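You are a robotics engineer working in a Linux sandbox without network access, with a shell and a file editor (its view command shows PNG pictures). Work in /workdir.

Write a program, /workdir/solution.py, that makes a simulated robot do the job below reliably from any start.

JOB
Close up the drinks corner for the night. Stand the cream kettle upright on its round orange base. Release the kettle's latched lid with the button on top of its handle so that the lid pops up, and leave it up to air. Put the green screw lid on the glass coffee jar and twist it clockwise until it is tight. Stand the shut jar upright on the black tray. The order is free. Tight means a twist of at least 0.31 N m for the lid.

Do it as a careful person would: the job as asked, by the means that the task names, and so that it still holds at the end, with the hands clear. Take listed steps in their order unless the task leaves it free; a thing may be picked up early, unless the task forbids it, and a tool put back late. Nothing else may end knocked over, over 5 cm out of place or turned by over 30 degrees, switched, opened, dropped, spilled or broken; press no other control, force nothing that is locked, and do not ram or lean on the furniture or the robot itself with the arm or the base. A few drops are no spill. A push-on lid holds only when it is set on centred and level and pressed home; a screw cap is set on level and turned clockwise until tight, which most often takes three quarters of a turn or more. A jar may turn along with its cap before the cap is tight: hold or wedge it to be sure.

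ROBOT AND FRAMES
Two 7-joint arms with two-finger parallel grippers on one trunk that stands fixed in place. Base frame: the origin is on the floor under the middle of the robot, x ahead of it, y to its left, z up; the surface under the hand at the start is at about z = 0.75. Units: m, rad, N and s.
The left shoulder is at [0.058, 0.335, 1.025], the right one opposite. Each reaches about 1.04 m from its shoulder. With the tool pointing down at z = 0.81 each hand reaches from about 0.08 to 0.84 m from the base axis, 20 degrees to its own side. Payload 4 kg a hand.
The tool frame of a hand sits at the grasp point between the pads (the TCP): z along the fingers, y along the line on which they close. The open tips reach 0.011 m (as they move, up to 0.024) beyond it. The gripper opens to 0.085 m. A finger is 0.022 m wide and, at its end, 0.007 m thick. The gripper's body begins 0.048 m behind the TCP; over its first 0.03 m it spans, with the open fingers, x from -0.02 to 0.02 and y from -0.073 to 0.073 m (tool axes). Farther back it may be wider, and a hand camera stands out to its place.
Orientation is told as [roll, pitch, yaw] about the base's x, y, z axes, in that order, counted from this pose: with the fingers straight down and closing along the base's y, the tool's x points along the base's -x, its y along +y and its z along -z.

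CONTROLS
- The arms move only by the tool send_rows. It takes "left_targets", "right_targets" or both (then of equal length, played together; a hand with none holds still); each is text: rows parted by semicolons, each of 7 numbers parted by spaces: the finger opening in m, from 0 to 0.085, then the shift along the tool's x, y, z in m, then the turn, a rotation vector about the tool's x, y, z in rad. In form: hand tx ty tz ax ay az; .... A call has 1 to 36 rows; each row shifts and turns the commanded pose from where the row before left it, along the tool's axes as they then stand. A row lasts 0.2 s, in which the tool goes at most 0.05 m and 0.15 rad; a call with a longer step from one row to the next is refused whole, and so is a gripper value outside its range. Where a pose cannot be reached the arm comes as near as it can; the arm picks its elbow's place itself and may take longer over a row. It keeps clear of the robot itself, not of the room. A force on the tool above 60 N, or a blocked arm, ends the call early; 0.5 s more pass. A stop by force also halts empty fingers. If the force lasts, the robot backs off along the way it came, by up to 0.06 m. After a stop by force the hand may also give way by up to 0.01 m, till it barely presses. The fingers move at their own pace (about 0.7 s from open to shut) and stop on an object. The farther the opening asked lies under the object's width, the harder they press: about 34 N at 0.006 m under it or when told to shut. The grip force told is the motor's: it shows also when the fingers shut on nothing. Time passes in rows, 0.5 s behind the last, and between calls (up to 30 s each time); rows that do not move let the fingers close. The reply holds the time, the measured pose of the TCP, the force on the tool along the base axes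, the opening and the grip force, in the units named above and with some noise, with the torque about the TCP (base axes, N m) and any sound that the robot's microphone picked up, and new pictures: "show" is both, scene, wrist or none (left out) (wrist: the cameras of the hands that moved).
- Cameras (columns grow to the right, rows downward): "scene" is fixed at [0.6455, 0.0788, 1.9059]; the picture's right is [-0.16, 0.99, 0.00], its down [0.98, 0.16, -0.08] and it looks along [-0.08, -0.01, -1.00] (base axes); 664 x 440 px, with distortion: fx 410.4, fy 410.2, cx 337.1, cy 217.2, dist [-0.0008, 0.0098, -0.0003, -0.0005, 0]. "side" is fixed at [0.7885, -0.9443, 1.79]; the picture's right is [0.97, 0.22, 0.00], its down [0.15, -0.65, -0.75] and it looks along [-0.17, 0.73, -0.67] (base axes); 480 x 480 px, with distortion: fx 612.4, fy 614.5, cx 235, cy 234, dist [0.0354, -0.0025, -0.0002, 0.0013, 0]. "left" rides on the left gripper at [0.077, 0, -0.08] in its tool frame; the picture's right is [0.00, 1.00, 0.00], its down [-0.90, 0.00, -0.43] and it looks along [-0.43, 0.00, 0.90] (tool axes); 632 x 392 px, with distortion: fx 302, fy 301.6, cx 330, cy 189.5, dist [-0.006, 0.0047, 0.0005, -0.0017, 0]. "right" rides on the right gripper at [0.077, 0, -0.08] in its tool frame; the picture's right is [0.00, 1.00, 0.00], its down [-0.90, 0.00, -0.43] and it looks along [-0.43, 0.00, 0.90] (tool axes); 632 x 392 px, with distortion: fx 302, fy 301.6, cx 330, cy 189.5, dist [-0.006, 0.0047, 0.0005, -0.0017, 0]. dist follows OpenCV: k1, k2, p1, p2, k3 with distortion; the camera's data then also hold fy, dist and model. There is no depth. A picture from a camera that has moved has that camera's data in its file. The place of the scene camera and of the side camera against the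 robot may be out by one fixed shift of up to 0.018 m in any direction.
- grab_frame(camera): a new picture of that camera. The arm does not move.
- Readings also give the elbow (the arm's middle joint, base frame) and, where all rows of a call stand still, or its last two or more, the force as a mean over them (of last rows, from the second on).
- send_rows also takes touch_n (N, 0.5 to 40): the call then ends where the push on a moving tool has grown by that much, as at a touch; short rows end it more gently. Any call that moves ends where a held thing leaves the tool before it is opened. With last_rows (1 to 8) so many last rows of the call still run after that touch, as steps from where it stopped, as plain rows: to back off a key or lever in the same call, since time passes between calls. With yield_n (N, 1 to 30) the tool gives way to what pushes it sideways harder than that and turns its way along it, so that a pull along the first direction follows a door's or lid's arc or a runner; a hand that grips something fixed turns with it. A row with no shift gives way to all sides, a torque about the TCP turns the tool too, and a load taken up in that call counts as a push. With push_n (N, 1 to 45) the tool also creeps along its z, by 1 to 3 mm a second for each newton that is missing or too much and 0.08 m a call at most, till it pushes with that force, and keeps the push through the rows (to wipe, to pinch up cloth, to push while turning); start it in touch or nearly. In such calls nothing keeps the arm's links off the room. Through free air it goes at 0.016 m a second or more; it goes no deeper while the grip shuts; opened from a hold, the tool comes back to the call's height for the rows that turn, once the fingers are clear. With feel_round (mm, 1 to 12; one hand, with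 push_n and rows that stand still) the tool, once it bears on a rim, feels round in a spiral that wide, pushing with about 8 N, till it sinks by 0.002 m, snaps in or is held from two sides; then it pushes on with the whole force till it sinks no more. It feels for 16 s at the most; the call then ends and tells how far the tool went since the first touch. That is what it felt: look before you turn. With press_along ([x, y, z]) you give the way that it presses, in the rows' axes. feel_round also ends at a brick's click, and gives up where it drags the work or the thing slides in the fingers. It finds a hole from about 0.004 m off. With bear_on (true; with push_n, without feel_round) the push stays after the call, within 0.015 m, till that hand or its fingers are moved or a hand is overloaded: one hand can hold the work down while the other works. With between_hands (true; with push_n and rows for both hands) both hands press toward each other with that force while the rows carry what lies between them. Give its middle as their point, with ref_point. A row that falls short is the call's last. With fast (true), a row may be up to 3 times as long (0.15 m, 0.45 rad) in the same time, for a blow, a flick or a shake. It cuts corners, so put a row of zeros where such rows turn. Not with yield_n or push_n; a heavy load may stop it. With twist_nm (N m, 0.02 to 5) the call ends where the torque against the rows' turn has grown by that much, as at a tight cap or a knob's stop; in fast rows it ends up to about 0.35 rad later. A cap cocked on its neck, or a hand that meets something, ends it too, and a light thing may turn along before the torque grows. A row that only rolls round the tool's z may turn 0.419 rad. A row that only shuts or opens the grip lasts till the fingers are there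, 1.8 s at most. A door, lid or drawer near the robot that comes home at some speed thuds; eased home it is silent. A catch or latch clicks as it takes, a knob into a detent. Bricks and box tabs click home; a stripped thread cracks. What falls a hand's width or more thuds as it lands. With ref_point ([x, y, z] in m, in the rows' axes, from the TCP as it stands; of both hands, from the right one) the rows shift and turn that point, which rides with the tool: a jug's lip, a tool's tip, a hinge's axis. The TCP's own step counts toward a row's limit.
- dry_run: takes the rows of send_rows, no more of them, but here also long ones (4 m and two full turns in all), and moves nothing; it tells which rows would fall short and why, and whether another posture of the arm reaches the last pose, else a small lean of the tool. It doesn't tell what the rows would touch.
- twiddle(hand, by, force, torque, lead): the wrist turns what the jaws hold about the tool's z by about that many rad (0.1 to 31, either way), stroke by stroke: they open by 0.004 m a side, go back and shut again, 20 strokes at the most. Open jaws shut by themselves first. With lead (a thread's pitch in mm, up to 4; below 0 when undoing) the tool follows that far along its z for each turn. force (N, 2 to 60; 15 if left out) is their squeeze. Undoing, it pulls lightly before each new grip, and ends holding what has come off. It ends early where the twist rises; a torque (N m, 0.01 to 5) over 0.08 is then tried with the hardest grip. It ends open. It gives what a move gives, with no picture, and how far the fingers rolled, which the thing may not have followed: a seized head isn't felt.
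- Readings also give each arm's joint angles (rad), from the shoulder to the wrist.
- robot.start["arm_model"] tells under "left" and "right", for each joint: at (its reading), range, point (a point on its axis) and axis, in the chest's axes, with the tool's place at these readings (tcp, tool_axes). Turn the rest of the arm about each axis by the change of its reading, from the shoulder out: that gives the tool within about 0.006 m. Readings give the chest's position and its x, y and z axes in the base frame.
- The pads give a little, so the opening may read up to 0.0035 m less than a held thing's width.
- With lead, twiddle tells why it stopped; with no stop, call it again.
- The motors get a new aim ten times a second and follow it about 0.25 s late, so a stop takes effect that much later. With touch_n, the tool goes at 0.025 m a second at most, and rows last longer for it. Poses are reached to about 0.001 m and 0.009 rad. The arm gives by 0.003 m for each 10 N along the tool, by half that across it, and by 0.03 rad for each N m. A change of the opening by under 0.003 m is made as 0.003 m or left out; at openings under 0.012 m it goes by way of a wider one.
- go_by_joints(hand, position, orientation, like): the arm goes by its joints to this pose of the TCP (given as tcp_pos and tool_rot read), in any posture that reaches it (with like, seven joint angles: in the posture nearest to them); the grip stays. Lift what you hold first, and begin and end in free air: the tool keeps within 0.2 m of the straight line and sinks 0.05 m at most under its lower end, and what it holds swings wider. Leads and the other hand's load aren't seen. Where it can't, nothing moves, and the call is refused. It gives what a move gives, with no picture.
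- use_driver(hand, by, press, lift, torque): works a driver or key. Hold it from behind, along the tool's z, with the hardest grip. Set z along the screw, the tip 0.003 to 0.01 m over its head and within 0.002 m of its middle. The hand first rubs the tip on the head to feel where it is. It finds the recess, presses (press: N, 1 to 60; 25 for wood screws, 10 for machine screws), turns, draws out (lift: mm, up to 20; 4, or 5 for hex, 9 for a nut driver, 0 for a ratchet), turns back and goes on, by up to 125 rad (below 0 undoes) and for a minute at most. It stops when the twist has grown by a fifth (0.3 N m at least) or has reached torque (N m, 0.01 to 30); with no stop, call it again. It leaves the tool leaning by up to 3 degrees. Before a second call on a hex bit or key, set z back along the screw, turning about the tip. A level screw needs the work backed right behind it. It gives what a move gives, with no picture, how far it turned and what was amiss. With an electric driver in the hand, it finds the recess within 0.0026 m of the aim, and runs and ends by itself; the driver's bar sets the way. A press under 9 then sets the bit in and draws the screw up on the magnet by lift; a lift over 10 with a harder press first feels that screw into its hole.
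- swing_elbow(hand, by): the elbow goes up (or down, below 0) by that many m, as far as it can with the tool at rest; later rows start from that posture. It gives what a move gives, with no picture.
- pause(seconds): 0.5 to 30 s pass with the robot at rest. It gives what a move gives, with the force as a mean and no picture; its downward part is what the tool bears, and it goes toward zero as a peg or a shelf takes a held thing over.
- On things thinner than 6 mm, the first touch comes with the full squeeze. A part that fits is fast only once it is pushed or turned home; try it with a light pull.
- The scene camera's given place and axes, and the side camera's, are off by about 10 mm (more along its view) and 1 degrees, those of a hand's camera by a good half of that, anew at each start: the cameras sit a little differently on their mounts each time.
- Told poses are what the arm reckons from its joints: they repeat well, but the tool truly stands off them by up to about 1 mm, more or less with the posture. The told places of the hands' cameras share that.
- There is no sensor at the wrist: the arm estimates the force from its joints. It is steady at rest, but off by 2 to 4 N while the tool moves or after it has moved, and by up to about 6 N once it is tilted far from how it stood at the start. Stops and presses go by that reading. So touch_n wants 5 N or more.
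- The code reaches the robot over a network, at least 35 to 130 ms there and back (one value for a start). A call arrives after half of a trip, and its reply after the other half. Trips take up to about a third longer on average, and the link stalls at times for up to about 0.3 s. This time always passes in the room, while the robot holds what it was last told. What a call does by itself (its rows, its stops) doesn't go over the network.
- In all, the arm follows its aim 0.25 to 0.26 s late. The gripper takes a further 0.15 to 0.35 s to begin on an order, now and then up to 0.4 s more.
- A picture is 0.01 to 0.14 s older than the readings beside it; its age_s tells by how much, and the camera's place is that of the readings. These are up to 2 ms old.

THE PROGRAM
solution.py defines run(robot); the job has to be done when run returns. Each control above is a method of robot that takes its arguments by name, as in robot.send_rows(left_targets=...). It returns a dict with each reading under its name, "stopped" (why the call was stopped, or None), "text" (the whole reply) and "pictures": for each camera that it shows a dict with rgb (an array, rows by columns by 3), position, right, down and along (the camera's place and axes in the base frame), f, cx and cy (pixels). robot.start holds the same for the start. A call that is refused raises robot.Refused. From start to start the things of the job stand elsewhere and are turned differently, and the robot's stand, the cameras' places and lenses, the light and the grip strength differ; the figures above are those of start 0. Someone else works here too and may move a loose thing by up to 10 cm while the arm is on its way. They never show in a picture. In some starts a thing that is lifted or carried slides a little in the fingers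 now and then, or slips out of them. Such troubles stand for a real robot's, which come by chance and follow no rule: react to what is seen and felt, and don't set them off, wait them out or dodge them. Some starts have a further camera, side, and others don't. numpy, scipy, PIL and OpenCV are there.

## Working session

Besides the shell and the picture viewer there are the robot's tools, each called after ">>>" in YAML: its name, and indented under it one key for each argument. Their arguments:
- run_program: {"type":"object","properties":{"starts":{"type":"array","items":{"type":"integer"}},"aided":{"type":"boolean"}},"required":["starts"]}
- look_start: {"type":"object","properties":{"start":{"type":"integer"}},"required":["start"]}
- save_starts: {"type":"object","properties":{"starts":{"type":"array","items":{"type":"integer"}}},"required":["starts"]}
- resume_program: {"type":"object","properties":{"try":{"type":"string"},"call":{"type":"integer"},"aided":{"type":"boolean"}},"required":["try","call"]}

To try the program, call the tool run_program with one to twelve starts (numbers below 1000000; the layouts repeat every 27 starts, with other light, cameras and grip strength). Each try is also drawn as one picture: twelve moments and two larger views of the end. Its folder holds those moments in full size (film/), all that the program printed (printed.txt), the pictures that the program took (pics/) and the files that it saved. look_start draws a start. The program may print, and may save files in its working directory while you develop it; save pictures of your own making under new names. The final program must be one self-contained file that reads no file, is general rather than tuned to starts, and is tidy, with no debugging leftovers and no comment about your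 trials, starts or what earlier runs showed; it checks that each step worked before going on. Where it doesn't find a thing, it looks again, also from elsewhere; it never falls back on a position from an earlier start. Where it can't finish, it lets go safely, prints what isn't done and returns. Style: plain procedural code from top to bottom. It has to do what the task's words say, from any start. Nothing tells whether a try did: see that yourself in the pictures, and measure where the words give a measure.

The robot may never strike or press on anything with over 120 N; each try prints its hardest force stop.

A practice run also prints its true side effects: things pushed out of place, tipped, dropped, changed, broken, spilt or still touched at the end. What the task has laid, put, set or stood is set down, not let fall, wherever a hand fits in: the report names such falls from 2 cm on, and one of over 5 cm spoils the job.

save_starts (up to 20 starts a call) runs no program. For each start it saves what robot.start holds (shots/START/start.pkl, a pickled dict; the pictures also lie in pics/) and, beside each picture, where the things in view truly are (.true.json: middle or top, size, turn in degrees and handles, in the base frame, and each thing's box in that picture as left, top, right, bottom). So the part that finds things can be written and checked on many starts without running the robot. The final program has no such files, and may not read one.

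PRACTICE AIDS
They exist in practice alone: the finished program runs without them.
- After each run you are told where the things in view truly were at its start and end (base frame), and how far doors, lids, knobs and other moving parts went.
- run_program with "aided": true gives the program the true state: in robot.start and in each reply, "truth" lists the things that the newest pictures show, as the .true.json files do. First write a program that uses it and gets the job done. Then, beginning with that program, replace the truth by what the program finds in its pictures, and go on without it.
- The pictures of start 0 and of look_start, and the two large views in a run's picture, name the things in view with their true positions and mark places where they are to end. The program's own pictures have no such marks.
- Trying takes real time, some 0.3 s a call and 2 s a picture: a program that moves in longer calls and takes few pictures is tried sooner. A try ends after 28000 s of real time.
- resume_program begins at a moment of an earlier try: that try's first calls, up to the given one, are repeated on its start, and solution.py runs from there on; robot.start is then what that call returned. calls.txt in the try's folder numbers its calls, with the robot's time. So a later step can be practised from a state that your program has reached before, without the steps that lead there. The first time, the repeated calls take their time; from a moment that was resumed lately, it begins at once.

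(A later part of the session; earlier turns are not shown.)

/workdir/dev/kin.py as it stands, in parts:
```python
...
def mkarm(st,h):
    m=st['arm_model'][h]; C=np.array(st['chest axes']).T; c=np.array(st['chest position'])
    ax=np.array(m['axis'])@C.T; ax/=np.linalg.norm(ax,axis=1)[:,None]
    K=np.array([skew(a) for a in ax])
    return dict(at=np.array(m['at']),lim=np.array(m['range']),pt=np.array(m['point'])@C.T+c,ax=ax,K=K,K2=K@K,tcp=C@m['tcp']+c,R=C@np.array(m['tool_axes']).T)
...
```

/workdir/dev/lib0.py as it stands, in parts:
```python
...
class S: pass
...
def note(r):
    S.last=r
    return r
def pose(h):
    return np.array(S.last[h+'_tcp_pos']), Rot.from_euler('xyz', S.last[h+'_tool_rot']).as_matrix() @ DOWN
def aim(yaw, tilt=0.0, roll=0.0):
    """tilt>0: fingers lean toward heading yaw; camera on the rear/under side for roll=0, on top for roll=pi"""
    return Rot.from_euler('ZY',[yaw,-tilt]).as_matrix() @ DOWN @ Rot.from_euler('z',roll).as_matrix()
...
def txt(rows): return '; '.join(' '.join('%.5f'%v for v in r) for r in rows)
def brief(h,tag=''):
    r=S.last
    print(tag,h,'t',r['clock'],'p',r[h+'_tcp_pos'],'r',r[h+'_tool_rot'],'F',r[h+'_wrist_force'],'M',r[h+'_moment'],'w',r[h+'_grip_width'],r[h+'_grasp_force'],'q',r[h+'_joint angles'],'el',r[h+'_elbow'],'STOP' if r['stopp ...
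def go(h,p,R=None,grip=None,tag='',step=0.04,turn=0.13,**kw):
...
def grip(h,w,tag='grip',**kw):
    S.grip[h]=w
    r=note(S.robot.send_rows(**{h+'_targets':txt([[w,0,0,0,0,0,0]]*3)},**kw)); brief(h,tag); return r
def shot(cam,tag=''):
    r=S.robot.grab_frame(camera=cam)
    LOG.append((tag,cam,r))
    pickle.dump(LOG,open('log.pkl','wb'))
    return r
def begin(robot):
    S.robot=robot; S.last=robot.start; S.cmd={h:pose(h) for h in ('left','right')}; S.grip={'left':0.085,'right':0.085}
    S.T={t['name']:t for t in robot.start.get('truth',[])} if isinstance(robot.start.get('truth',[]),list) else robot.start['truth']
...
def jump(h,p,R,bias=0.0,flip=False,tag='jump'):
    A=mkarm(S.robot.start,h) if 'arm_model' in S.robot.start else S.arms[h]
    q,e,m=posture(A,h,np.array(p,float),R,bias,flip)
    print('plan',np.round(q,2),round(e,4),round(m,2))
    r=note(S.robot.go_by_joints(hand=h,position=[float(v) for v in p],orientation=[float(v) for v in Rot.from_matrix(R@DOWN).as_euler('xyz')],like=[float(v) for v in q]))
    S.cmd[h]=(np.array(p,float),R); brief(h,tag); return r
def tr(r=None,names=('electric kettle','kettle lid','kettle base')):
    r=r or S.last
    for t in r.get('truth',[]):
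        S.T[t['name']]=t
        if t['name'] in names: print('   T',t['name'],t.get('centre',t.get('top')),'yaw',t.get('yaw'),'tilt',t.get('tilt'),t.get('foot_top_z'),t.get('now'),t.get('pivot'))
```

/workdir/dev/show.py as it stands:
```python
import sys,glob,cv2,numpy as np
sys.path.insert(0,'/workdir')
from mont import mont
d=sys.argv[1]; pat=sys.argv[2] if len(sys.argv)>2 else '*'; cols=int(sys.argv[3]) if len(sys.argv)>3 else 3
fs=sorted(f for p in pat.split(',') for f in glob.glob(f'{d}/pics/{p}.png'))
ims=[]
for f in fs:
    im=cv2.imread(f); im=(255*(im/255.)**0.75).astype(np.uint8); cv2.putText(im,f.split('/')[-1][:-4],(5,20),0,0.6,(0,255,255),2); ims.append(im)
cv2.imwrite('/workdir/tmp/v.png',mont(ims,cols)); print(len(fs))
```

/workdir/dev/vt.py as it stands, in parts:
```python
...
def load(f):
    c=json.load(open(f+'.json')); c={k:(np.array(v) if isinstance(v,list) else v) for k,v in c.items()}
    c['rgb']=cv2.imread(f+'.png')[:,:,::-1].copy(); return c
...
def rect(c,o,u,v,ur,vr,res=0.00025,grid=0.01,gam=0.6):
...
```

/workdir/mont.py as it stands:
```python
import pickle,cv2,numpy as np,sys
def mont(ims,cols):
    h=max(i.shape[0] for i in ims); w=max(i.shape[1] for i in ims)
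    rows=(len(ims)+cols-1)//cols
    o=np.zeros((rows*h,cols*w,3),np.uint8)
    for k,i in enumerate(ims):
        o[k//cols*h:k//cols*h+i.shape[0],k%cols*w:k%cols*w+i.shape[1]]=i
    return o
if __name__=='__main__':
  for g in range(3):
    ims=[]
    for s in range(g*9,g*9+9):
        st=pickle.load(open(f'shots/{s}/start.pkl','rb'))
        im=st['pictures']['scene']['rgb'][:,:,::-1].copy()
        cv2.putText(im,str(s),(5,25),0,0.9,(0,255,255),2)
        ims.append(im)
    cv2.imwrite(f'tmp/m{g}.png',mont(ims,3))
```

>>> run_program:
  starts: [0]

```text
start 0: the program ran to its end; ended at 33 s after 17 calls; force stops 0; side effects: none; picture: runs/006_start0/film.png
truly, at the start (base frame, m): electric kettle middle [0.74, 0.123, 0.824], turned -90.0 degrees; kettle base top [0.933, 0.252, 0.766], turned -9.0 degrees; kettle lid middle [0.74, 0.14, 0.896], turned to 0.0 degrees (shut 0.0, open 80.0); coffee jar middle [0.383, 0.208, 0.804], turned 120.0 degrees; tea tray top [0.479, -0.115, 0.755], turned 96.0 degrees; desk light switch rocker middle [0.23, 0.484, 1.143], turned to 7.0 degrees (shut -7.0, open 7.0); leather tray middle [0.479, -0.115, 0.761], turned 96.0 degrees; lid middle [0.52, 0.2, 0.763], turned -90.0 degrees; kettle lid button middle [0.74, 0.067, 0.898], slid to -0.0 (shut 0.0, open 0.003)
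truly, at the end (base frame, m): electric kettle middle [0.74, 0.123, 0.824], turned -90.0 degrees; kettle base top [0.933, 0.252, 0.766], turned -9.0 degrees; kettle lid middle [0.74, 0.14, 0.896], turned to 0.0 degrees (shut 0.0, open 80.0); coffee jar middle [0.383, 0.208, 0.804], turned 120.0 degrees; tea tray top [0.479, -0.115, 0.755], turned 96.0 degrees; lid middle [0.52, 0.2, 0.763], turned -90.0 degrees; leather tray middle [0.479, -0.115, 0.761], turned 96.0 degrees; kettle lid button middle [0.74, 0.067, 0.898], slid to -0.0 (shut 0.0, open 0.003); mobile phone middle [0.713, 0.329, 0.755], turned -84.0 degrees; kettle switch middle [0.74, 0.061, 0.765], turned to -0.0 degrees (shut 0.0, open 14.0); desk light switch rocker middle [0.23, 0.484, 1.143], turned to 7.0 degrees (shut -7.0, open 7.0); stoneware cup middle [0.868, -0.063, 0.785], turned 111.0 degrees
truly, parts that move: kettle lid turns from 0 (shut) to 80 (open) degrees: 0 at the start, 0 to 0 on the way, 0 at the end; desk light switch rocker turns from -7 (shut) to 7 (open) degrees: 7 at the start, 7 to 7 on the way, 7 at the end; kettle lid button slides from 0 (shut) to 3 (open) mm: -0 at the start, -0 to -0 on the way, -0 at the end; kettle switch turns from 0 (shut) to 14 (open) degrees: -0 at the start, -0 to -0 on the way, -0 at the end; top desk drawer slides from 0 (shut) to 360 (open) mm: 0 at the start, 0 to 0 on the way, 0 at the end
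plan [ 0.32  0.38  0.    1.82 -0.    0.94 -0.32] 0.0 0.71
jump left t 9.9 p [0.4497, 0.2001, 0.9198] r [0.005, 0.0, 3.14] F [-1.9, 1.3, -0.3] M [-0.07, -0.31, 0.08] w 0.0851 0.0 q [0.288, 0.384, -0.037, 1.819, 0.012, 0.937, -0.326] el [0.212, 0.2899, 1.415]  
plan [ 0.43  0.07 -0.    2.14 -0.43  0.38  0.63] 0.0 0.39
jump right t 16.0 p [0.4503, -0.0999, 1.0004] r [0.004, 0.602, -2.438] F [0.1, 2.3, 2.0] M [-0.53, 0.24, -0.22] w 0.0851 0.1 q [0.363, 0.075, -0.066, 2.143, -0.419, 0.368, 0.625] el [0.091, -0.324, 1.444]  
 right t 21.4 p [0.4502, -0.0501, 0.9403] r [-0.11, 1.546, -1.803] F [-1.8, 0.9, 1.4] M [-0.05, -0.15, -0.36] w 0.0851 0.0 q [0.349, 1.065, 0.592, 2.168, -1.744, 2.051, 3.061] el [0.4101, -0.2089, 1.226]  
 right t 23.1 p [0.4502, -0.0501, 0.9403] r [-0.098, 1.546, -1.791] F [-1.4, 1.1, 1.6] M [-0.05, -0.1, -0.27] w 0.0851 0.0 q [0.349, 1.065, 0.592, 2.168, -1.744, 2.049, 3.063] el [0.4101, -0.2089, 1.226]  
grip left t 24.8 p [0.4498, 0.2, 0.9201] r [-0.002, -0.002, 3.138] F [-1.6, 1.0, -0.3] M [-0.05, -0.36, 0.04] w 0.0532 0.0 q [0.293, 0.386, -0.035, 1.817, 0.017, 0.941, -0.333] el [0.2128, 0.2901, 1.415]  
{'stopped': None, 'text': 'left hand would fall short: row 2 (row 2: joint 4 at its end (1 is at the shoulder); short by 0.282 m and 0.0 rad; no clear posture reaches the last pose from here)', 'left hand would fall short': 'row 2 (row 2: joint 4 at its end (1 is at the shoulder); short by 0.282 m and 0.0 rad; no clear posture reaches the last pose from here)', 'pictures': {}}
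 left t 28.1 p [0.4495, 0.2004, 0.92] r [0.005, -0.002, -1.567] F [-2.0, 1.8, 1.4] M [-0.27, -0.35, -0.07] w 0.0532 0.1 q [0.588, 0.387, 0.367, 1.836, -0.169, 0.944, -1.721] el [0.1969, 0.245, 1.4138]  
grip left t 30.4 p [0.4496, 0.2002, 0.9201] r [0.005, -0.002, -1.569] F [-1.9, 1.8, 1.4] M [-0.26, -0.34, -0.07] w 0.0 25.3 q [0.588, 0.387, 0.367, 1.836, -0.169, 0.944, -1.721] el [0.1969, 0.245, 1.4138]  
grip left t 32.5 p [0.4496, 0.2002, 0.9201] r [0.005, -0.002, -1.569] F [-1.9, 1.8, 1.4] M [-0.28, -0.34, -0.07] w 0.0851 0.1 q [0.588, 0.387, 0.367, 1.836, -0.169, 0.944, -1.721] el [0.1969, 0.245, 1.4138]
```

```bash
cd /workdir; ls runs/006_start0/pics/*.png | xargs -n1 basename | tr '\n' ' '; cat > tmp/a.py <<'E'
import sys,glob; sys.path[:0]=['.','dev']
from vt import *; from mont import mont
fs=sorted(glob.glob('runs/006_start0/pics/*_right.png'))[1:]
ims=[rect(load(f[:-4]),[0.45,0.2,0.92],[1,0,0],[0,0,1],(-0.12,0.12),(-0.04,0.2),res=0.0005,gam=0.45) for f in (fs[2],fs[3],fs[4],fs[5])]
cv2.imwrite('tmp/v.png',np.hstack(ims))
E
python3 tmp/a.py
```

```text
000_left.png 000_right.png 000_scene.png 000_side.png 007_right.png 008_side.png 010_right.png 012_right.png 016_right.png 018_right.png 019_left.png 021_right.png 
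```

View /workdir/tmp/v.png

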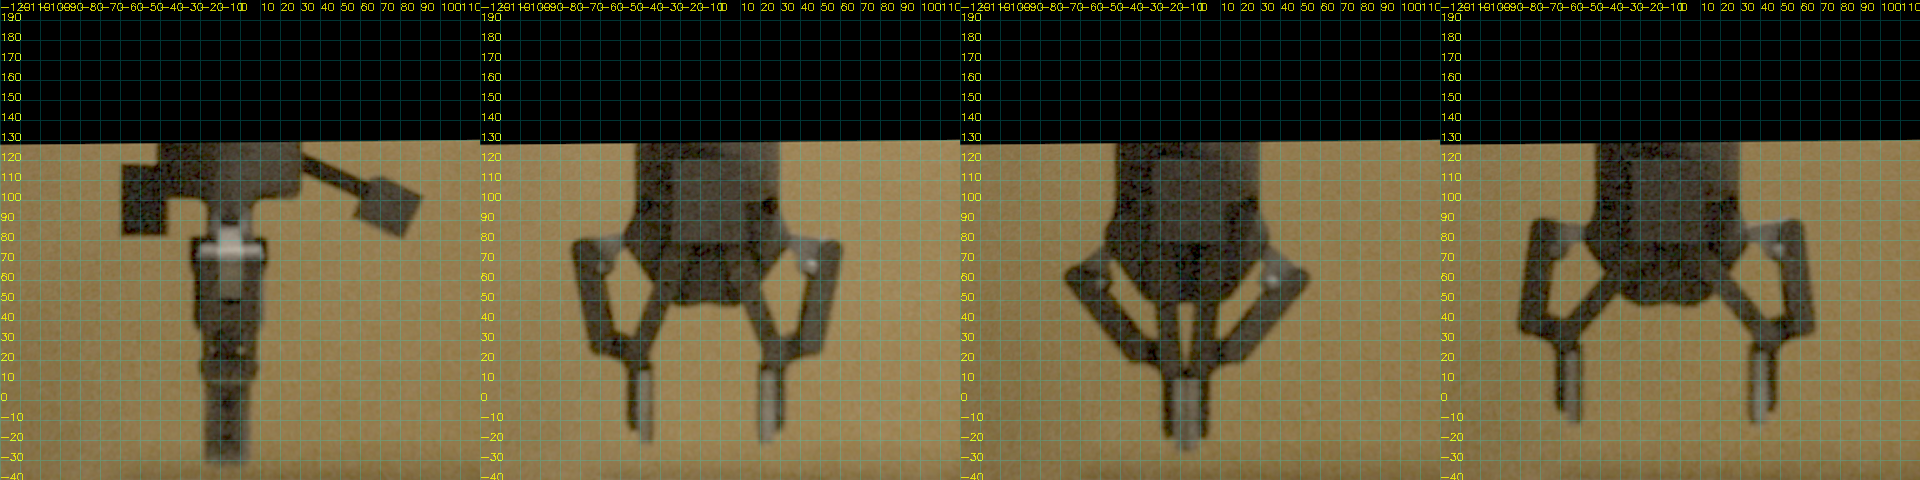

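View /workdir/runs/006_start0/film/11_33s.png

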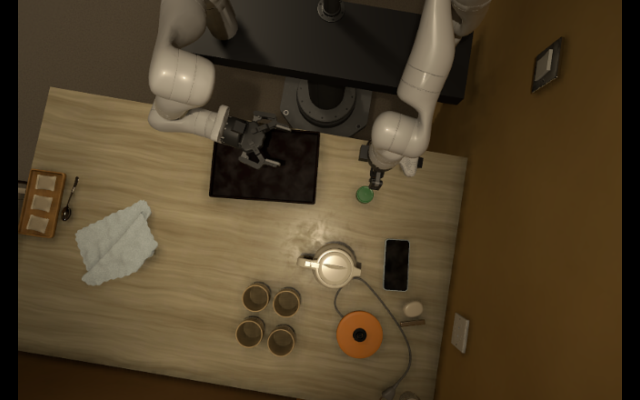

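```bash
cd /workdir; cat > dev/e4.py <<'E'
def run(robot):
    begin(robot); S.arms={h:mkarm(robot.start,h) for h in ('left','right')}
    go('right',[0.4,-0.25,1.1],tag='park')
    first=True
    for th,rr,hh in [(40,0.093,0.128),(25,0.094,0.125),(0,0.095,0.122),(60,0.093,0.125),(80,0.093,0.11)]:
        r=robot.grab_frame(camera='side'); tr(r,())
        c=np.array(S.T['kettle lid']['centre']); ph=np.radians(S.T['electric kettle']['yaw']); d=np.array([np.cos(ph),np.sin(ph),0])
        R=aim(ph+np.pi,np.radians(th),np.pi); p=np.array([c[0],c[1],0.75+hh])+rr*d
        print('=====',th)
        if first: jump('left',p-0.06*R[:,2],R); first=False
        else: go('left',p-0.06*R[:,2],R)
        grip('left',0.05)
        go('left',p,R,step=0.02)
        shot('left','pre')
        grip('left',0.0); r=note(robot.pause(seconds=0.5)); brief('left')
        go('left',p+[0,0,0.025],R,step=0.005)
        r=note(robot.pause(seconds=1.5)); brief('left')
        tr(shot('side'),('electric kettle','kettle lid')); shot('left','held')
        r=note(robot.pause(seconds=8)); tr(robot.grab_frame(camera='side'),('electric kettle',))
        go('left',p,R,step=0.005)
        grip('left',0.05)
        go('left',p-0.06*R[:,2],R)
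E
sed -i "s/,'q',r\[h+'_joint angles'\],'el',r\[h+'_elbow'\]//" dev/lib0.py
cat dev/kin.py dev/lib0.py dev/e4.py > solution.py
```

```text
(no output)
```

>>> run_program:
  starts: [6]
  aided: true

```text
start 6: the program ran to its end; ended at 131 s after 81 calls; force stops 0; side effects: none; picture: runs/007_start6/film.png
truly, at the start (base frame, m): electric kettle middle [0.704, 0.175, 0.824], turned -175.0 degrees; kettle base top [0.862, 0.405, 0.766], turned -90.0 degrees; kettle lid middle [0.72, 0.177, 0.896], turned to 0.0 degrees (shut 0.0, open 80.0); coffee jar middle [0.347, 0.238, 0.804], turned 87.0 degrees; tea tray top [0.504, -0.191, 0.755], turned -73.0 degrees; desk light switch rocker middle [0.13, 0.484, 1.143], turned to 7.0 degrees (shut -7.0, open 7.0); kettle lid button middle [0.648, 0.17, 0.898], slid to -0.0 (shut 0.0, open 0.003); lid middle [0.42, 0.2, 0.763], turned -90.0 degrees; leather tray middle [0.504, -0.191, 0.761], turned -73.0 degrees
truly, at the end (base frame, m): electric kettle middle [0.693, 0.177, 0.824], turned -175.0 degrees; kettle base top [0.862, 0.405, 0.766], turned -90.0 degrees; kettle lid middle [0.71, 0.178, 0.896], turned to 0.0 degrees (shut 0.0, open 80.0); coffee jar middle [0.347, 0.238, 0.804], turned 87.0 degrees; tea tray top [0.504, -0.191, 0.755], turned -73.0 degrees; kettle lid button middle [0.637, 0.172, 0.898], slid to -0.0 (shut 0.0, open 0.003); kettle switch middle [0.631, 0.171, 0.765], turned to 0.0 degrees (shut 0.0, open 14.0); lid middle [0.42, 0.2, 0.763], turned -90.0 degrees; mobile phone middle [0.613, 0.329, 0.755], turned -84.0 degrees; stoneware cup middle [0.769, 0.025, 0.785], turned 44.0 degrees; earbud case lid middle [0.732, 0.396, 0.77], turned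 to -0.0 degrees (shut 0.0, open 100.0); earbud case middle [0.732, 0.396, 0.757], turned -66.0 degrees; stoneware cup middle [0.768, -0.063, 0.785], turned 111.0 degrees; lipstick middle [0.775, 0.403, 0.755], turned -74.0 degrees; stoneware cup middle [0.877, 0.029, 0.785], turned -90.0 degrees; leather tray middle [0.504, -0.191, 0.761], turned -73.0 degrees
truly, parts that move: kettle lid turns from 0 (shut) to 80 (open) degrees: 0 at the start, 0 to 0 on the way, 0 at the end; desk light switch rocker turns from -7 (shut) to 7 (open) degrees: 7 at the start, 7 to 7 on the way, 7 at the end; kettle lid button slides from 0 (shut) to 3 (open) mm: -0 at the start, -0 to -0 on the way, -0 at the end; kettle switch turns from 0 (shut) to 14 (open) degrees: -0 at the start, -0 to -0 on the way, 0 at the end; earbud case lid turns from 0 (shut) to 100 (open) degrees: -0 at the start, -0 to -0 on the way, -0 at the end
0.1701, 0.8746] r [-0.002, 1.044, -3.058] F [-1.9, 2.0, -1.3] M [-0.22, -0.42, -0.53] w 0.0229 39.3  
 left t 91.3 p [0.6217, 0.1699, 0.8996] r [-0.008, 1.044, -3.063] F [-1.3, 0.2, -8.7] M [0.24, -0.32, -0.27] w 0.0229 39.8  
 left t 93.3 p [0.6221, 0.17, 0.8999] r [-0.007, 1.045, -3.065] F [-1.1, -0.3, -8.1] M [0.23, -0.33, -0.3] w 0.0229 39.6  
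   T electric kettle [0.685, 0.176, 0.837] yaw -175.0 tilt 11 [0.748, 0.926] None None
   T kettle lid [0.716, 0.178, 0.905] yaw None tilt None None 0.0 [0.656, 0.173, 0.918]
   T electric kettle [0.685, 0.176, 0.837] yaw -175.0 tilt 11 [0.748, 0.926] None None
 left t 103.6 p [0.6204, 0.1697, 0.8755] r [0.006, 1.059, -3.045] F [-5.2, 0.7, -3.5] M [0.15, -0.65, -0.01] w 0.0229 39.8  
grip left t 106.2 p [0.6203, 0.1697, 0.8753] r [0.006, 1.059, -3.047] F [-2.6, 0.7, -2.5] M [0.15, -0.71, -0.14] w 0.0505 0.0  
 left t 107.2 p [0.5724, 0.1656, 0.9056] r [-0.003, 1.044, -3.054] F [-1.4, 0.3, -0.7] M [0.13, -0.21, -0.03] w 0.0505 0.0  
===== 80
 left t 108.8 p [0.5601, 0.1652, 0.8703] r [0.005, 1.393, -3.049] F [-1.1, 0.5, -0.8] M [0.17, -0.25, -0.19] w 0.0505 0.1  
grip left t 110.0 p [0.5601, 0.165, 0.87] r [0.001, 1.395, -3.052] F [-1.5, 0.4, -0.8] M [0.17, -0.25, -0.19] w 0.0505 0.0  
 left t 111.3 p [0.6199, 0.1697, 0.8598] r [0.001, 1.397, -3.052] F [-3.6, 0.3, -1.2] M [0.22, -0.39, -0.08] w 0.0505 0.0  
grip left t 113.3 p [0.62, 0.1698, 0.8599] r [0.005, 1.395, -3.051] F [-3.5, 0.5, -1.0] M [0.25, -0.32, -0.3] w 0.022 40.1  
 left t 114.3 p [0.62, 0.1698, 0.8599] r [0.005, 1.395, -3.051] F [-3.5, 0.3, -1.0] M [0.25, -0.48, -0.32] w 0.022 39.7  
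 left t 116.1 p [0.6197, 0.1698, 0.8833] r [0.0, 1.389, -3.055] F [1.6, 1.7, -9.2] M [0.21, -0.06, -0.49] w 0.022 39.2  
 left t 118.1 p [0.6196, 0.1696, 0.8832] r [0.0, 1.391, -3.054] F [-0.7, 1.9, -8.0] M [0.24, -0.19, -0.45] w 0.022 39.7  
   T electric kettle [0.686, 0.176, 0.835] yaw -175.0 tilt 10 [0.748, 0.922] None None
   T kettle lid [0.715, 0.179, 0.904] yaw None tilt None None 0.0 [0.655, 0.173, 0.915]
   T electric kettle [0.686, 0.176, 0.835] yaw -175.0 tilt 10 [0.748, 0.922] None None
 left t 128.4 p [0.6186, 0.1697, 0.8616] r [0.005, 1.401, -3.053] F [-4.6, 0.9, -2.3] M [0.19, -0.36, -0.05] w 0.022 39.4  
grip left t 130.2 p [0.6197, 0.1697, 0.8618] r [0.005, 1.401, -3.053] F [-2.6, 0.5, -1.2] M [0.19, -0.4, -0.07] w 0.0496 0.1  
 left t 131.2 p [0.5608, 0.1655, 0.8708] r [-0.036, 1.395, -3.089] F [-2.2, 0.4, -2.9] M [0.22, -0.73, -0.15] w 0.0496 0.0
```

```bash
cd /workdir; grep -E "=====|T electric" runs/007_start6/printed.txt; grep -A7 -E "=====" runs/007_start6/printed.txt | grep -E "w 0.0[12]" | cut -c1-150 | head -8;  python3 dev/show.py runs/007_start6 '0[01]*_left' 3
```

```text
===== 40
   T electric kettle [0.691, 0.175, 0.836] yaw -175.0 tilt 11 [0.748, 0.925] None None
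   T electric kettle [0.691, 0.175, 0.836] yaw -175.0 tilt 11 [0.748, 0.925] None None
===== 25
   T electric kettle [0.688, 0.174, 0.836] yaw -175.0 tilt 11 [0.748, 0.925] None None
   T electric kettle [0.688, 0.174, 0.837] yaw -175.0 tilt 11 [0.748, 0.926] None None
===== 0
   T electric kettle [0.689, 0.176, 0.835] yaw -175.0 tilt 10 [0.748, 0.923] None None
   T electric kettle [0.689, 0.176, 0.835] yaw -175.0 tilt 10 [0.748, 0.923] None None
===== 60
   T electric kettle [0.685, 0.176, 0.837] yaw -175.0 tilt 11 [0.748, 0.926] None None
   T electric kettle [0.685, 0.176, 0.837] yaw -175.0 tilt 11 [0.748, 0.926] None None
===== 80
   T electric kettle [0.686, 0.176, 0.835] yaw -175.0 tilt 10 [0.748, 0.922] None None
   T electric kettle [0.686, 0.176, 0.835] yaw -175.0 tilt 10 [0.748, 0.922] None None
grip left t 13.8 p [0.6273, 0.1691, 0.8777] r [0.007, 0.698, -3.047] F [-2.0, -1.2, -2.0] M [0.0, -0.67, -0.33] w 0.0229 39.5  
 left t 14.8 p [0.6273, 0.1692, 0.8776] r [0.005, 0.698, -3.049] F [-2.8, -1.4, -1.7] M [0.24, -0.29, -0.15] w 0.0229 40.2  
 left t 16.6 p [0.6281, 0.1689, 0.9025] r [0.0, 0.694, -3.051] F [-1.3, -0.9, -11.0] M [0.15, -0.4, -0.31] w 0.0229 40.1  
grip left t 37.7 p [0.6233, 0.1674, 0.8748] r [0.002, 0.436, -3.054] F [-1.5, -0.1, -2.2] M [-0.05, -0.62, -0.42] w 0.0229 39.4  
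 left t 38.8 p [0.6231, 0.1673, 0.8748] r [0.002, 0.436, -3.053] F [-3.9, 0.8, -0.8] M [0.11, -0.55, -0.21] w 0.0229 40.0  
 left t 40.5 p [0.6246, 0.1677, 0.9002] r [0.0, 0.431, -3.054] F [0.3, -0.7, -9.8] M [0.09, -0.34, -0.33] w 0.0229 39.7  
 left t 42.6 p [0.6241, 0.1676, 0.9] r [0.0, 0.435, -3.054] F [-0.2, -0.3, -9.1] M [0.18, -0.54, -0.09] w 0.0229 39.6  
grip left t 62.7 p [0.6208, 0.1678, 0.8714] r [0.002, 0.002, -3.054] F [-3.1, -0.5, 0.4] M [0.55, -0.14, 0.05] w 0.0223 39.3  
3
```

View /workdir/tmp/v.png

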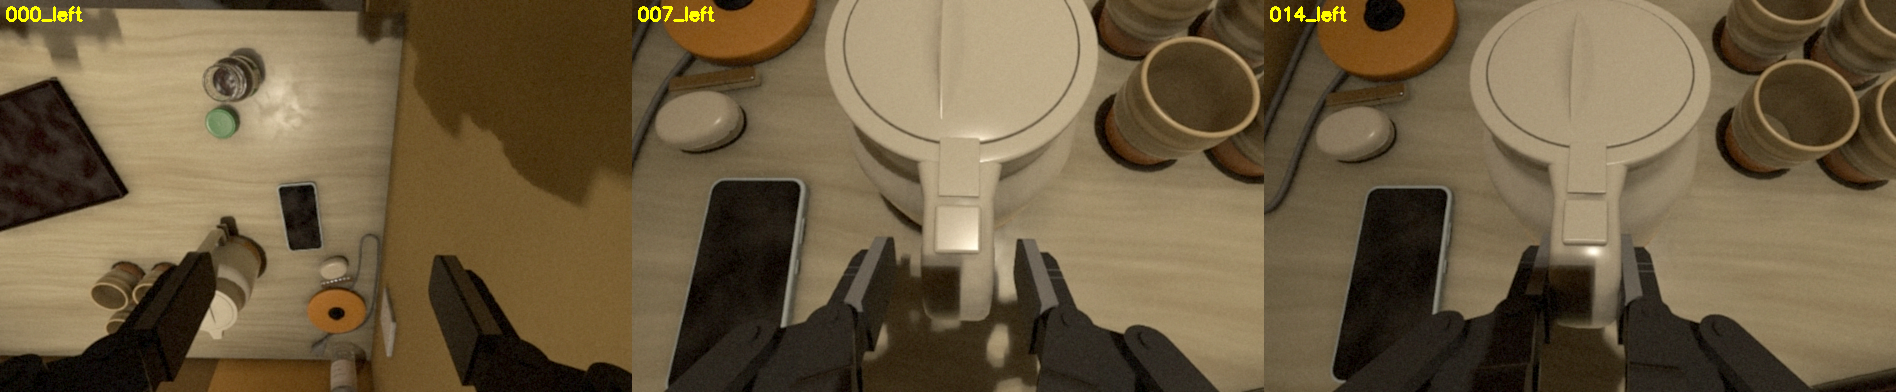

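```bash
cd /workdir; cat > dev/e4.py <<'E'
def run(robot):
    begin(robot); S.arms={h:mkarm(robot.start,h) for h in ('left','right')}
    go('right',[0.4,-0.25,1.1],tag='park')
    first=True
    for th,rr,hh in TESTS:
        r=robot.grab_frame(camera='side'); tr(r,())
        c=np.array(S.T['kettle lid']['centre']); ph=np.radians(S.T['electric kettle']['yaw']); d=np.array([np.cos(ph),np.sin(ph),0])
        R=aim(ph+np.pi,np.radians(th),np.pi); p=np.array([c[0],c[1],0.75+hh/1000])+rr/1000*d
        if first: jump('left',p-0.08*R[:,2],R); first=False
        else: go('left',p-0.08*R[:,2],R)
        grip('left',0.04)
        go('left',p,R,step=0.02); f0=np.array(S.last['left_wrist_force']); st=S.last['stopped']
        grip('left',0.0); w=S.last['left_grip_width']
        go('left',p+[0,0,0.03],R,step=0.005)
        r=note(robot.pause(seconds=2)); brief('left')
        tr(robot.grab_frame(camera='side'),()); k=S.T['electric kettle']
        print('=====',th,rr,hh,'w',w,S.last['left_grip_width'],'f0',f0,st,'F',S.last['left_wrist_force'],'tilt',k['tilt'],k['foot_top_z'])
        go('left',p+[0,0,0.001],R,step=0.005)
        grip('left',0.04)
        go('left',p-0.08*R[:,2],R)
TESTS=[(80,95,88),(60,95,88),(45,95,92),(30,95,100),(15,95,103),(0,95,103),(0,70,135),(30,76,135),(60,80,135),(80,88,100),(45,84,125),(45,90,115)]
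E
cat dev/kin.py dev/lib0.py dev/e4.py > solution.py
python3 - <<'E'
s=open('/workdir/solution.py').read()
s=s.replace("def brief(h,tag=''):\n","def brief(h,tag=''):\n    return\n")
open('/workdir/solution.py','w').write(s)
E
```

```text
(no output)
```

>>> run_program:
  starts: [6]
  aided: true

```text
start 6: the program ran to its end; ended at 204 s after 133 calls; force stops 0; side effects: none; picture: runs/008_start6/film.png
truly, at the start (base frame, m): electric kettle middle [0.704, 0.175, 0.824], turned -175.0 degrees; kettle base top [0.862, 0.405, 0.766], turned -90.0 degrees; kettle lid middle [0.72, 0.177, 0.896], turned to 0.0 degrees (shut 0.0, open 80.0); coffee jar middle [0.347, 0.238, 0.804], turned 87.0 degrees; tea tray top [0.504, -0.191, 0.755], turned -73.0 degrees; desk light switch rocker middle [0.13, 0.484, 1.143], turned to 7.0 degrees (shut -7.0, open 7.0); kettle lid button middle [0.648, 0.17, 0.898], slid to -0.0 (shut 0.0, open 0.003); lid middle [0.42, 0.2, 0.763], turned -90.0 degrees; leather tray middle [0.504, -0.191, 0.761], turned -73.0 degrees
truly, at the end (base frame, m): electric kettle middle [0.659, 0.176, 0.824], turned -175.0 degrees; kettle base top [0.862, 0.405, 0.766], turned -90.0 degrees; kettle lid middle [0.675, 0.177, 0.896], turned to 0.0 degrees (shut 0.0, open 80.0); coffee jar middle [0.347, 0.238, 0.804], turned 87.0 degrees; tea tray top [0.504, -0.191, 0.755], turned -73.0 degrees; kettle lid button middle [0.603, 0.171, 0.898], slid to -0.0 (shut 0.0, open 0.003); kettle switch middle [0.597, 0.17, 0.765], turned to 0.0 degrees (shut 0.0, open 14.0); lid middle [0.42, 0.2, 0.763], turned -90.0 degrees; mobile phone middle [0.613, 0.329, 0.755], turned -84.0 degrees; stoneware cup middle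 [0.769, 0.025, 0.785], turned 44.0 degrees; earbud case lid middle [0.732, 0.396, 0.77], turned to -0.0 degrees (shut 0.0, open 100.0); earbud case middle [0.732, 0.396, 0.757], turned -66.0 degrees; stoneware cup middle [0.768, -0.063, 0.785], turned 111.0 degrees; leather tray middle [0.504, -0.191, 0.761], turned -73.0 degrees; lipstick middle [0.775, 0.403, 0.755], turned -74.0 degrees; stoneware cup middle [0.877, 0.029, 0.785], turned -90.0 degrees
truly, parts that move: kettle lid turns from 0 (shut) to 80 (open) degrees: 0 at the start, 0 to 0 on the way, 0 at the end; desk light switch rocker turns from -7 (shut) to 7 (open) degrees: 7 at the start, 7 to 7 on the way, 7 at the end; kettle lid button slides from 0 (shut) to 3 (open) mm: -0 at the start, -0 to -0 on the way, -0 at the end; kettle switch turns from 0 (shut) to 14 (open) degrees: -0 at the start, -0 to -0 on the way, 0 at the end; earbud case lid turns from 0 (shut) to 100 (open) degrees: -0 at the start, -0 to -0 on the way, -0 at the end
plan [ 0.81  1.15 -0.    2.37  2.26  1.64  2.85] 0.0 0.16
===== 80 95 88 w 0.0215 0.0215 f0 [-3.   0.1 -2.1] None F [-2.1, -0.5, -9.7] tilt 12 [0.747, 0.927]
===== 60 95 88 w 0.0212 0.0212 f0 [-2.3  1.  -0.5] None F [0.0, 0.1, -8.2] tilt 12 [0.747, 0.928]
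===== 45 95 92 w 0.0215 0.0215 f0 [-2.4  0.4 -1.2] None F [-0.9, -0.1, -9.9] tilt 13 [0.747, 0.929]
===== 30 95 100 w 0.022 0.022 f0 [-1.4  0.4 -1.2] None F [-1.4, -0.8, -8.2] tilt 12 [0.747, 0.928]
===== 15 95 103 w 0.0223 0.022 f0 [-0.8 -0.9 -0.6] None F [-1.0, 0.7, -14.9] tilt 8 [0.753, 0.923]
===== 0 95 103 w 0.0244 0.0244 f0 [-1.9  0.3  1. ] None F [-1.5, -1.1, -15.1] tilt 9 [0.75, 0.924]
===== 0 70 135 w 0.0273 0.0273 f0 [-2.  -2.2 -0.7] None F [-0.9, -0.1, -12.5] tilt 18 [0.746, 0.94]
===== 30 76 135 w 0.0264 0.0261 f0 [-2.3  0.2 -1.9] None F [-1.5, 0.8, -10.6] tilt 18 [0.746, 0.939]
===== 60 80 135 w 0.0273 0.0229 f0 [-3.5  0.7 -0.5] None F [-1.9, 1.2, -10.3] tilt 21 [0.745, 0.944]
===== 80 88 100 w 0.0223 0.022 f0 [-2.9  0.  -1.7] None F [-1.8, 0.7, -8.7] tilt 12 [0.747, 0.928]
===== 45 84 125 w 0.0229 0.0229 f0 [-2.  -0.9 -1.8] None F [-2.0, 1.0, -9.3] tilt 14 [0.747, 0.932]
===== 45 90 115 w 0.0223 0.0223 f0 [-2.7 -0.4 -0.7] None F [-1.7, 0.5, -9.5] tilt 13 [0.747, 0.93]
```

```bash
cd /workdir; cat > dev/e5.py <<'E'
def brief(*a): pass
def run(robot):
    begin(robot); S.arms={h:mkarm(robot.start,h) for h in ('left','right')}
    go('right',[0.4,-0.25,1.1],tag='park')
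    first=True
    for th,hh,b in TESTS:
        r=robot.grab_frame(camera='side'); tr(r,())
        c=np.array(S.T['kettle lid']['centre']); ph=np.radians(S.T['electric kettle']['yaw']); d=np.array([np.cos(ph),np.sin(ph),0])
        R=aim(ph+np.pi/2,np.radians(th),np.pi); p=np.array([c[0],c[1],0.75+hh/1000])+0.0955*d-b/1000*R[:,2]
        if first: jump('left',p-0.08*R[:,2],R); first=False
        else: go('left',p-0.08*R[:,2],R)
        grip('left',0.028)
        shot('left')
        go('left',p,R,step=0.01); f0=np.array(S.last['left_wrist_force']); st=S.last['stopped']
        grip('left',0.0); w=S.last['left_grip_width']
        shot('left')
        go('left',p+[0,0,0.035],R,step=0.005)
        r=note(robot.pause(seconds=2))
        tr(robot.grab_frame(camera='side'),()); k=S.T['electric kettle']; shot('left')
        print('=====',th,hh,b,'w',w,S.last['left_grip_width'],S.last['left_grasp_force'],'f0',f0,st,'F',S.last['left_wrist_force'],S.last['left_moment'],S.last['left_tool_rot'],'tilt',k['tilt'],k['yaw'],k['foot_top_z'])
        if k['foot_top_z'][0]>0.755:
          for under in (0.003,):
            grip('left',0.012); r=note(robot.pause(seconds=2)); tr(robot.grab_frame(camera='side'),()); k=S.T['electric kettle']
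            print('    less grip',S.last['left_grip_width'],S.last['left_grasp_force'],'tilt',k['tilt'],k['yaw'],k['foot_top_z'])
        go('left',p+[0,0,0.001],R,step=0.005)
        grip('left',0.028)
        go('left',p-0.08*R[:,2],R)
TESTS=[(45,92,9),(35,88,8),(60,98,10),(80,100,10)]
E
cat dev/kin.py dev/lib0.py dev/e5.py > solution.py
```

```text
(no output)
```

>>> run_program:
  starts: [0]
  aided: true

```text
start 0: the program ran to its end; ended at 104 s after 66 calls; force stops 0; side effects: none; picture: runs/009_start0/film.png
truly, at the start (base frame, m): electric kettle middle [0.74, 0.123, 0.824], turned -90.0 degrees; kettle base top [0.933, 0.252, 0.766], turned -9.0 degrees; kettle lid middle [0.74, 0.14, 0.896], turned to 0.0 degrees (shut 0.0, open 80.0); coffee jar middle [0.383, 0.208, 0.804], turned 120.0 degrees; tea tray top [0.479, -0.115, 0.755], turned 96.0 degrees; desk light switch rocker middle [0.23, 0.484, 1.143], turned to 7.0 degrees (shut -7.0, open 7.0); leather tray middle [0.479, -0.115, 0.761], turned 96.0 degrees; lid middle [0.52, 0.2, 0.763], turned -90.0 degrees; kettle lid button middle [0.74, 0.067, 0.898], slid to -0.0 (shut 0.0, open 0.003)
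truly, at the end (base frame, m): electric kettle middle [0.736, 0.122, 0.824], turned -84.0 degrees; kettle base top [0.933, 0.252, 0.766], turned -9.0 degrees; kettle lid middle [0.734, 0.138, 0.896], turned to 0.0 degrees (shut 0.0, open 80.0); coffee jar middle [0.383, 0.208, 0.804], turned 120.0 degrees; tea tray top [0.479, -0.115, 0.755], turned 96.0 degrees; kettle lid button middle [0.742, 0.066, 0.898], slid to -0.0 (shut 0.0, open 0.003); kettle switch middle [0.743, 0.06, 0.765], turned to 0.0 degrees (shut 0.0, open 14.0); stoneware cup middle [0.869, 0.025, 0.785], turned 44.0 degrees; lid middle [0.52, 0.2, 0.763], turned -90.0 degrees; stoneware cup middle [0.868, -0.063, 0.785], turned 111.0 degrees; leather tray middle [0.479, -0.115, 0.761], turned 96.0 degrees; mobile phone middle [0.713, 0.329, 0.755], turned -84.0 degrees; stoneware cup middle [0.977, 0.029, 0.785], turned -90.0 degrees; stoneware cup middle [0.968, -0.063, 0.785], turned -23.0 degrees; top desk drawer middle [0.559, -0.17, 0.613], slid to 0.0 (shut 0.0, open 0.36); kettle cord middle [0.878, 0.296, 0.755]
truly, parts that move: kettle lid turns from 0 (shut) to 80 (open) degrees: 0 at the start, 0 to 0 on the way, 0 at the end; desk light switch rocker turns from -7 (shut) to 7 (open) degrees: 7 at the start, 7 to 7 on the way, 7 at the end; kettle lid button slides from 0 (shut) to 3 (open) mm: -0 at the start, -0 to -0 on the way, -0 at the end; kettle switch turns from 0 (shut) to 14 (open) degrees: -0 at the start, -0 to -0 on the way, 0 at the end; top desk drawer slides from 0 (shut) to 360 (open) mm: 0 at the start, 0 to 0 on the way, 0 at the end
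plan [ 0.62  0.69  0.    1.67  1.36  0.43 -1.81] 0.0 0.86
===== 45 92 9 w 0.0143 0.0152 33.3 f0 [-1.3  1.7 -0.7] None F [-2.1, 1.1, -15.3] [-1.39, -0.36, -0.12] [0.0, 0.783, -3.138] tilt 2 -89.0 [0.78, 0.934]
    less grip 0.0185 32.9 tilt 8 -83.0 [0.761, 0.937]
===== 35 88 8 w 0.0143 0.0147 33.5 f0 [-3.2 -3.1  2. ] None F [-2.0, -0.1, -13.4] [-1.3, -0.32, -0.03] [0.017, 0.599, -3.082] tilt 3 -87.0 [0.777, 0.933]
    less grip 0.0167 29.9 tilt 6 -84.0 [0.765, 0.933]
===== 60 98 10 w 0.0143 0.0176 33.6 f0 [-0.2  1.6  1.9] None F [0.1, -0.6, -11.7] [-1.17, -0.04, -0.01] [0.004, 1.04, -3.052] tilt 8 -81.0 [0.762, 0.935]
    less grip 0.0176 34.3 tilt 8 -81.0 [0.762, 0.935]
===== 80 100 10 w 0.0143 0.0191 33.3 f0 [-3.3  0.2 -0.4] None F [-1.5, 0.3, -13.4] [-1.21, 0.0, -0.22] [0.044, 1.394, -2.993] tilt 12 -82.0 [0.751, 0.932]
```

```bash
cd /workdir; python3 dev/show.py runs/009_start0 '00[1-9]*_left,01*_left,02*_left,03*_left' 3
```

```text
6
```

View /workdir/tmp/v.png

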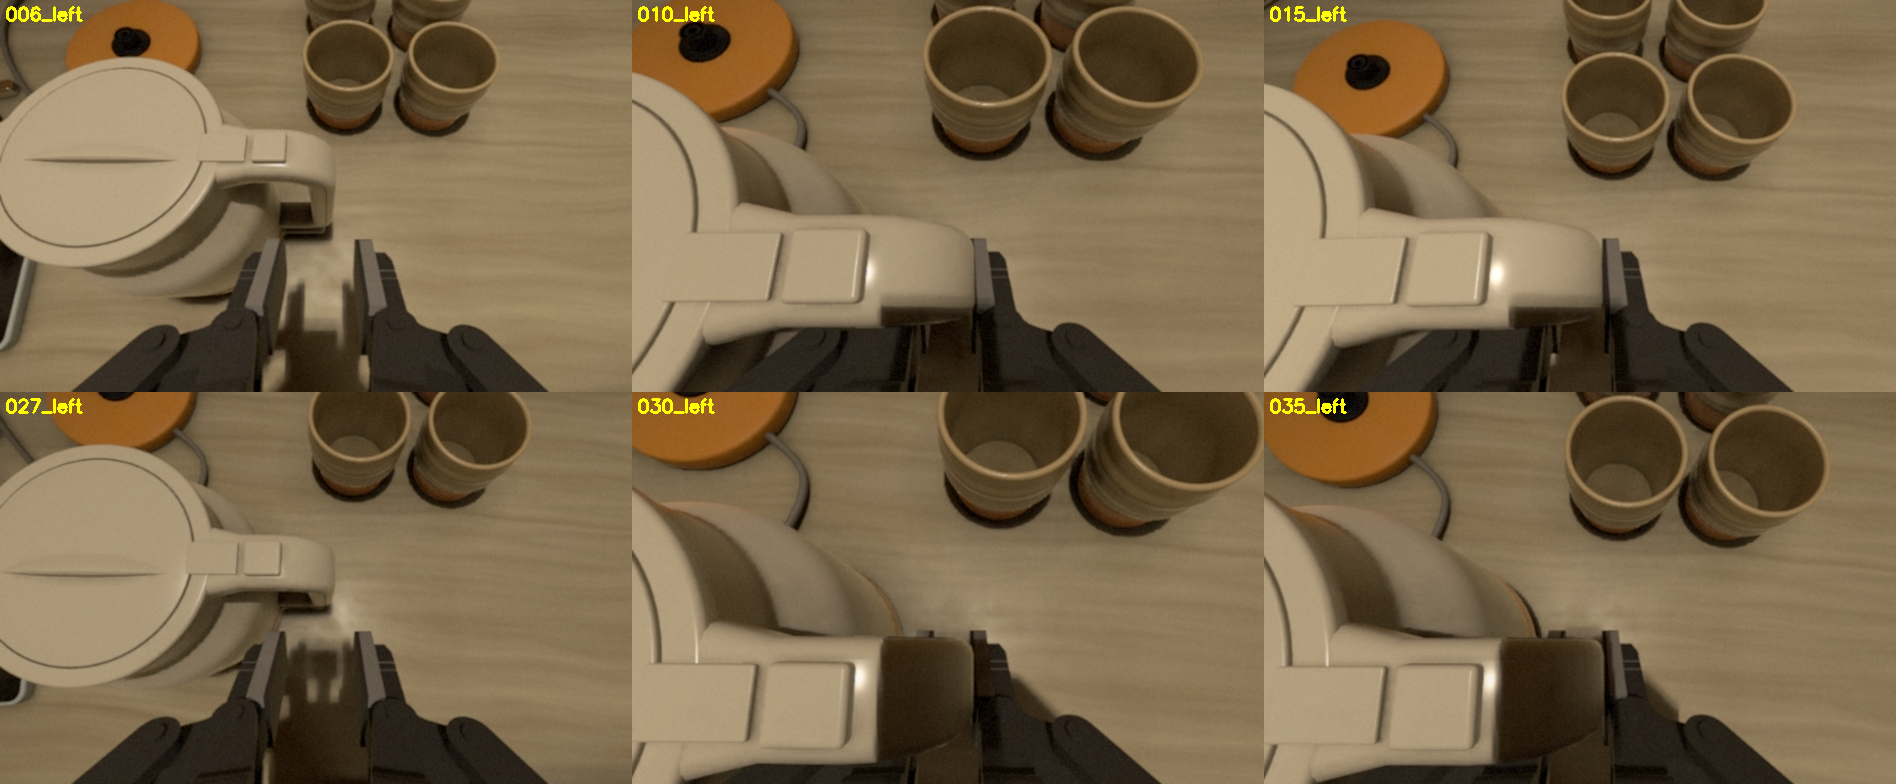

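```bash
cd /workdir; cat > dev/e6.py <<'E'
def brief(*a): pass
def kpose(robot):
    tr(robot.grab_frame(camera='side'),()); k=S.T['electric kettle']; l=S.T['kettle lid']
    top=np.array(l['centre']); c=np.array(k['centre']); pv=np.array(l['pivot'])
    d=pv-top; d[2]-=0.002; d/=np.linalg.norm(d)
    u=top-(c-0.017*d); u/=np.linalg.norm(u)
    return top-0.146*u,u,k
def run(robot):
    begin(robot); S.arms={h:mkarm(robot.start,h) for h in ('left','right')}
    go('right',[0.4,-0.25,1.1],tag='park')
    th,hh,b=45,92,9
    r=robot.grab_frame(camera='side'); tr(r,())
    c=np.array(S.T['kettle lid']['centre']); ph=np.radians(S.T['electric kettle']['yaw']); d=np.array([np.cos(ph),np.sin(ph),0])
    B=np.array(S.T['kettle base']['top'])
    R=aim(ph+np.pi/2,np.radians(th),np.pi); p=np.array([c[0],c[1],0.75+hh/1000])+0.0955*d-b/1000*R[:,2]
    jump('left',p-0.08*R[:,2],R)
    grip('left',0.028)
    go('left',p,R,step=0.01)
    grip('left',0.0); shot('left')
    go('left',p+[0,0,0.06],R,step=0.005)
    Rz=Rot.from_euler('z',-0.35).as_matrix(); c[2]=0.75
    R=Rz@R; p=B+Rz@(p-c)+[0,0,0.03]
    go('left',p,R,step=0.015,turn=0.04)
    for off in [(0,0),(0.003,0),(0.006,0),(0.009,0),(0,0.005),(0,-0.005),(-0.007,0),(0,0)]:
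        for i in range(2):
            f,u,k=kpose(robot); p,R=pose('left')
            Q=Rot.from_rotvec(np.cross(u,[0,0,1])).as_matrix()
            go('left',B+[off[0],off[1],0.025]+Q@(p-f),Q@R,step=0.005)
        f,u,k=kpose(robot); shot('left'); print('=== off',off,'foot',np.round((f-B)*1000,1),np.round(u,3),k['tilt'],'w',S.last['left_grip_width'],'F',S.last['left_wrist_force'])
        p,R=pose('left')
        r=go('left',p-[0,0,0.032],R,step=0.004,touch_n=9)
        f,u,k=kpose(robot); print('   down',round(pose('left')[0][2]-p[2],4),'foot',np.round((f-B)*1000,1),k['tilt'],k['foot_top_z'],'w',S.last['left_grip_width'],'F',S.last['left_wrist_force'],r['stopped'])
        if off!=(0,0) or S.last['clock']<60: go('left',p,R,step=0.004)
    grip('left',0.03); p,R=pose('left'); go('left',p-0.08*R[:,2],R,step=0.01); shot('left')
    f,u,k=kpose(robot); print('set',np.round((f-B)*1000,1),k['tilt'],k['foot_top_z'])
    go('left',pose('left')[0]+[0,0,0.06]); grip('left',0.0)
    tr(shot('left'),()); bt=np.array(S.T['kettle lid button']['handles'][0]); ph=np.radians(k['yaw']); d=np.array([np.cos(ph),np.sin(ph),0])
    R=aim(ph+np.pi/2,np.radians(45),np.pi); p=bt+0.002*d-R@[-0.011,0,0.0245]
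    go('left',p+[0,0,0.015],R); shot('left'); print(S.last['left_wrist_force'])
    r=go('left',p-[0,0,0.008],R,step=0.002,touch_n=8); print(r['text']); print('pressed',pose('left')[0]-p)
    tr(shot('left'),('kettle lid','kettle lid button','electric kettle'))
    r=go('left',p+[0,0,0.03]+0.02*d,R,step=0.01); print(r['text'][-300:])
    go('left',p-0.08*R[:,2]+0.04*d+[0,0,0.04],R,step=0.02)
    tr(shot('left'),('kettle lid','kettle lid button','electric kettle')); shot('side')
E
cat dev/kin.py dev/lib0.py dev/e6.py > solution.py
```

```text
(no output)
```

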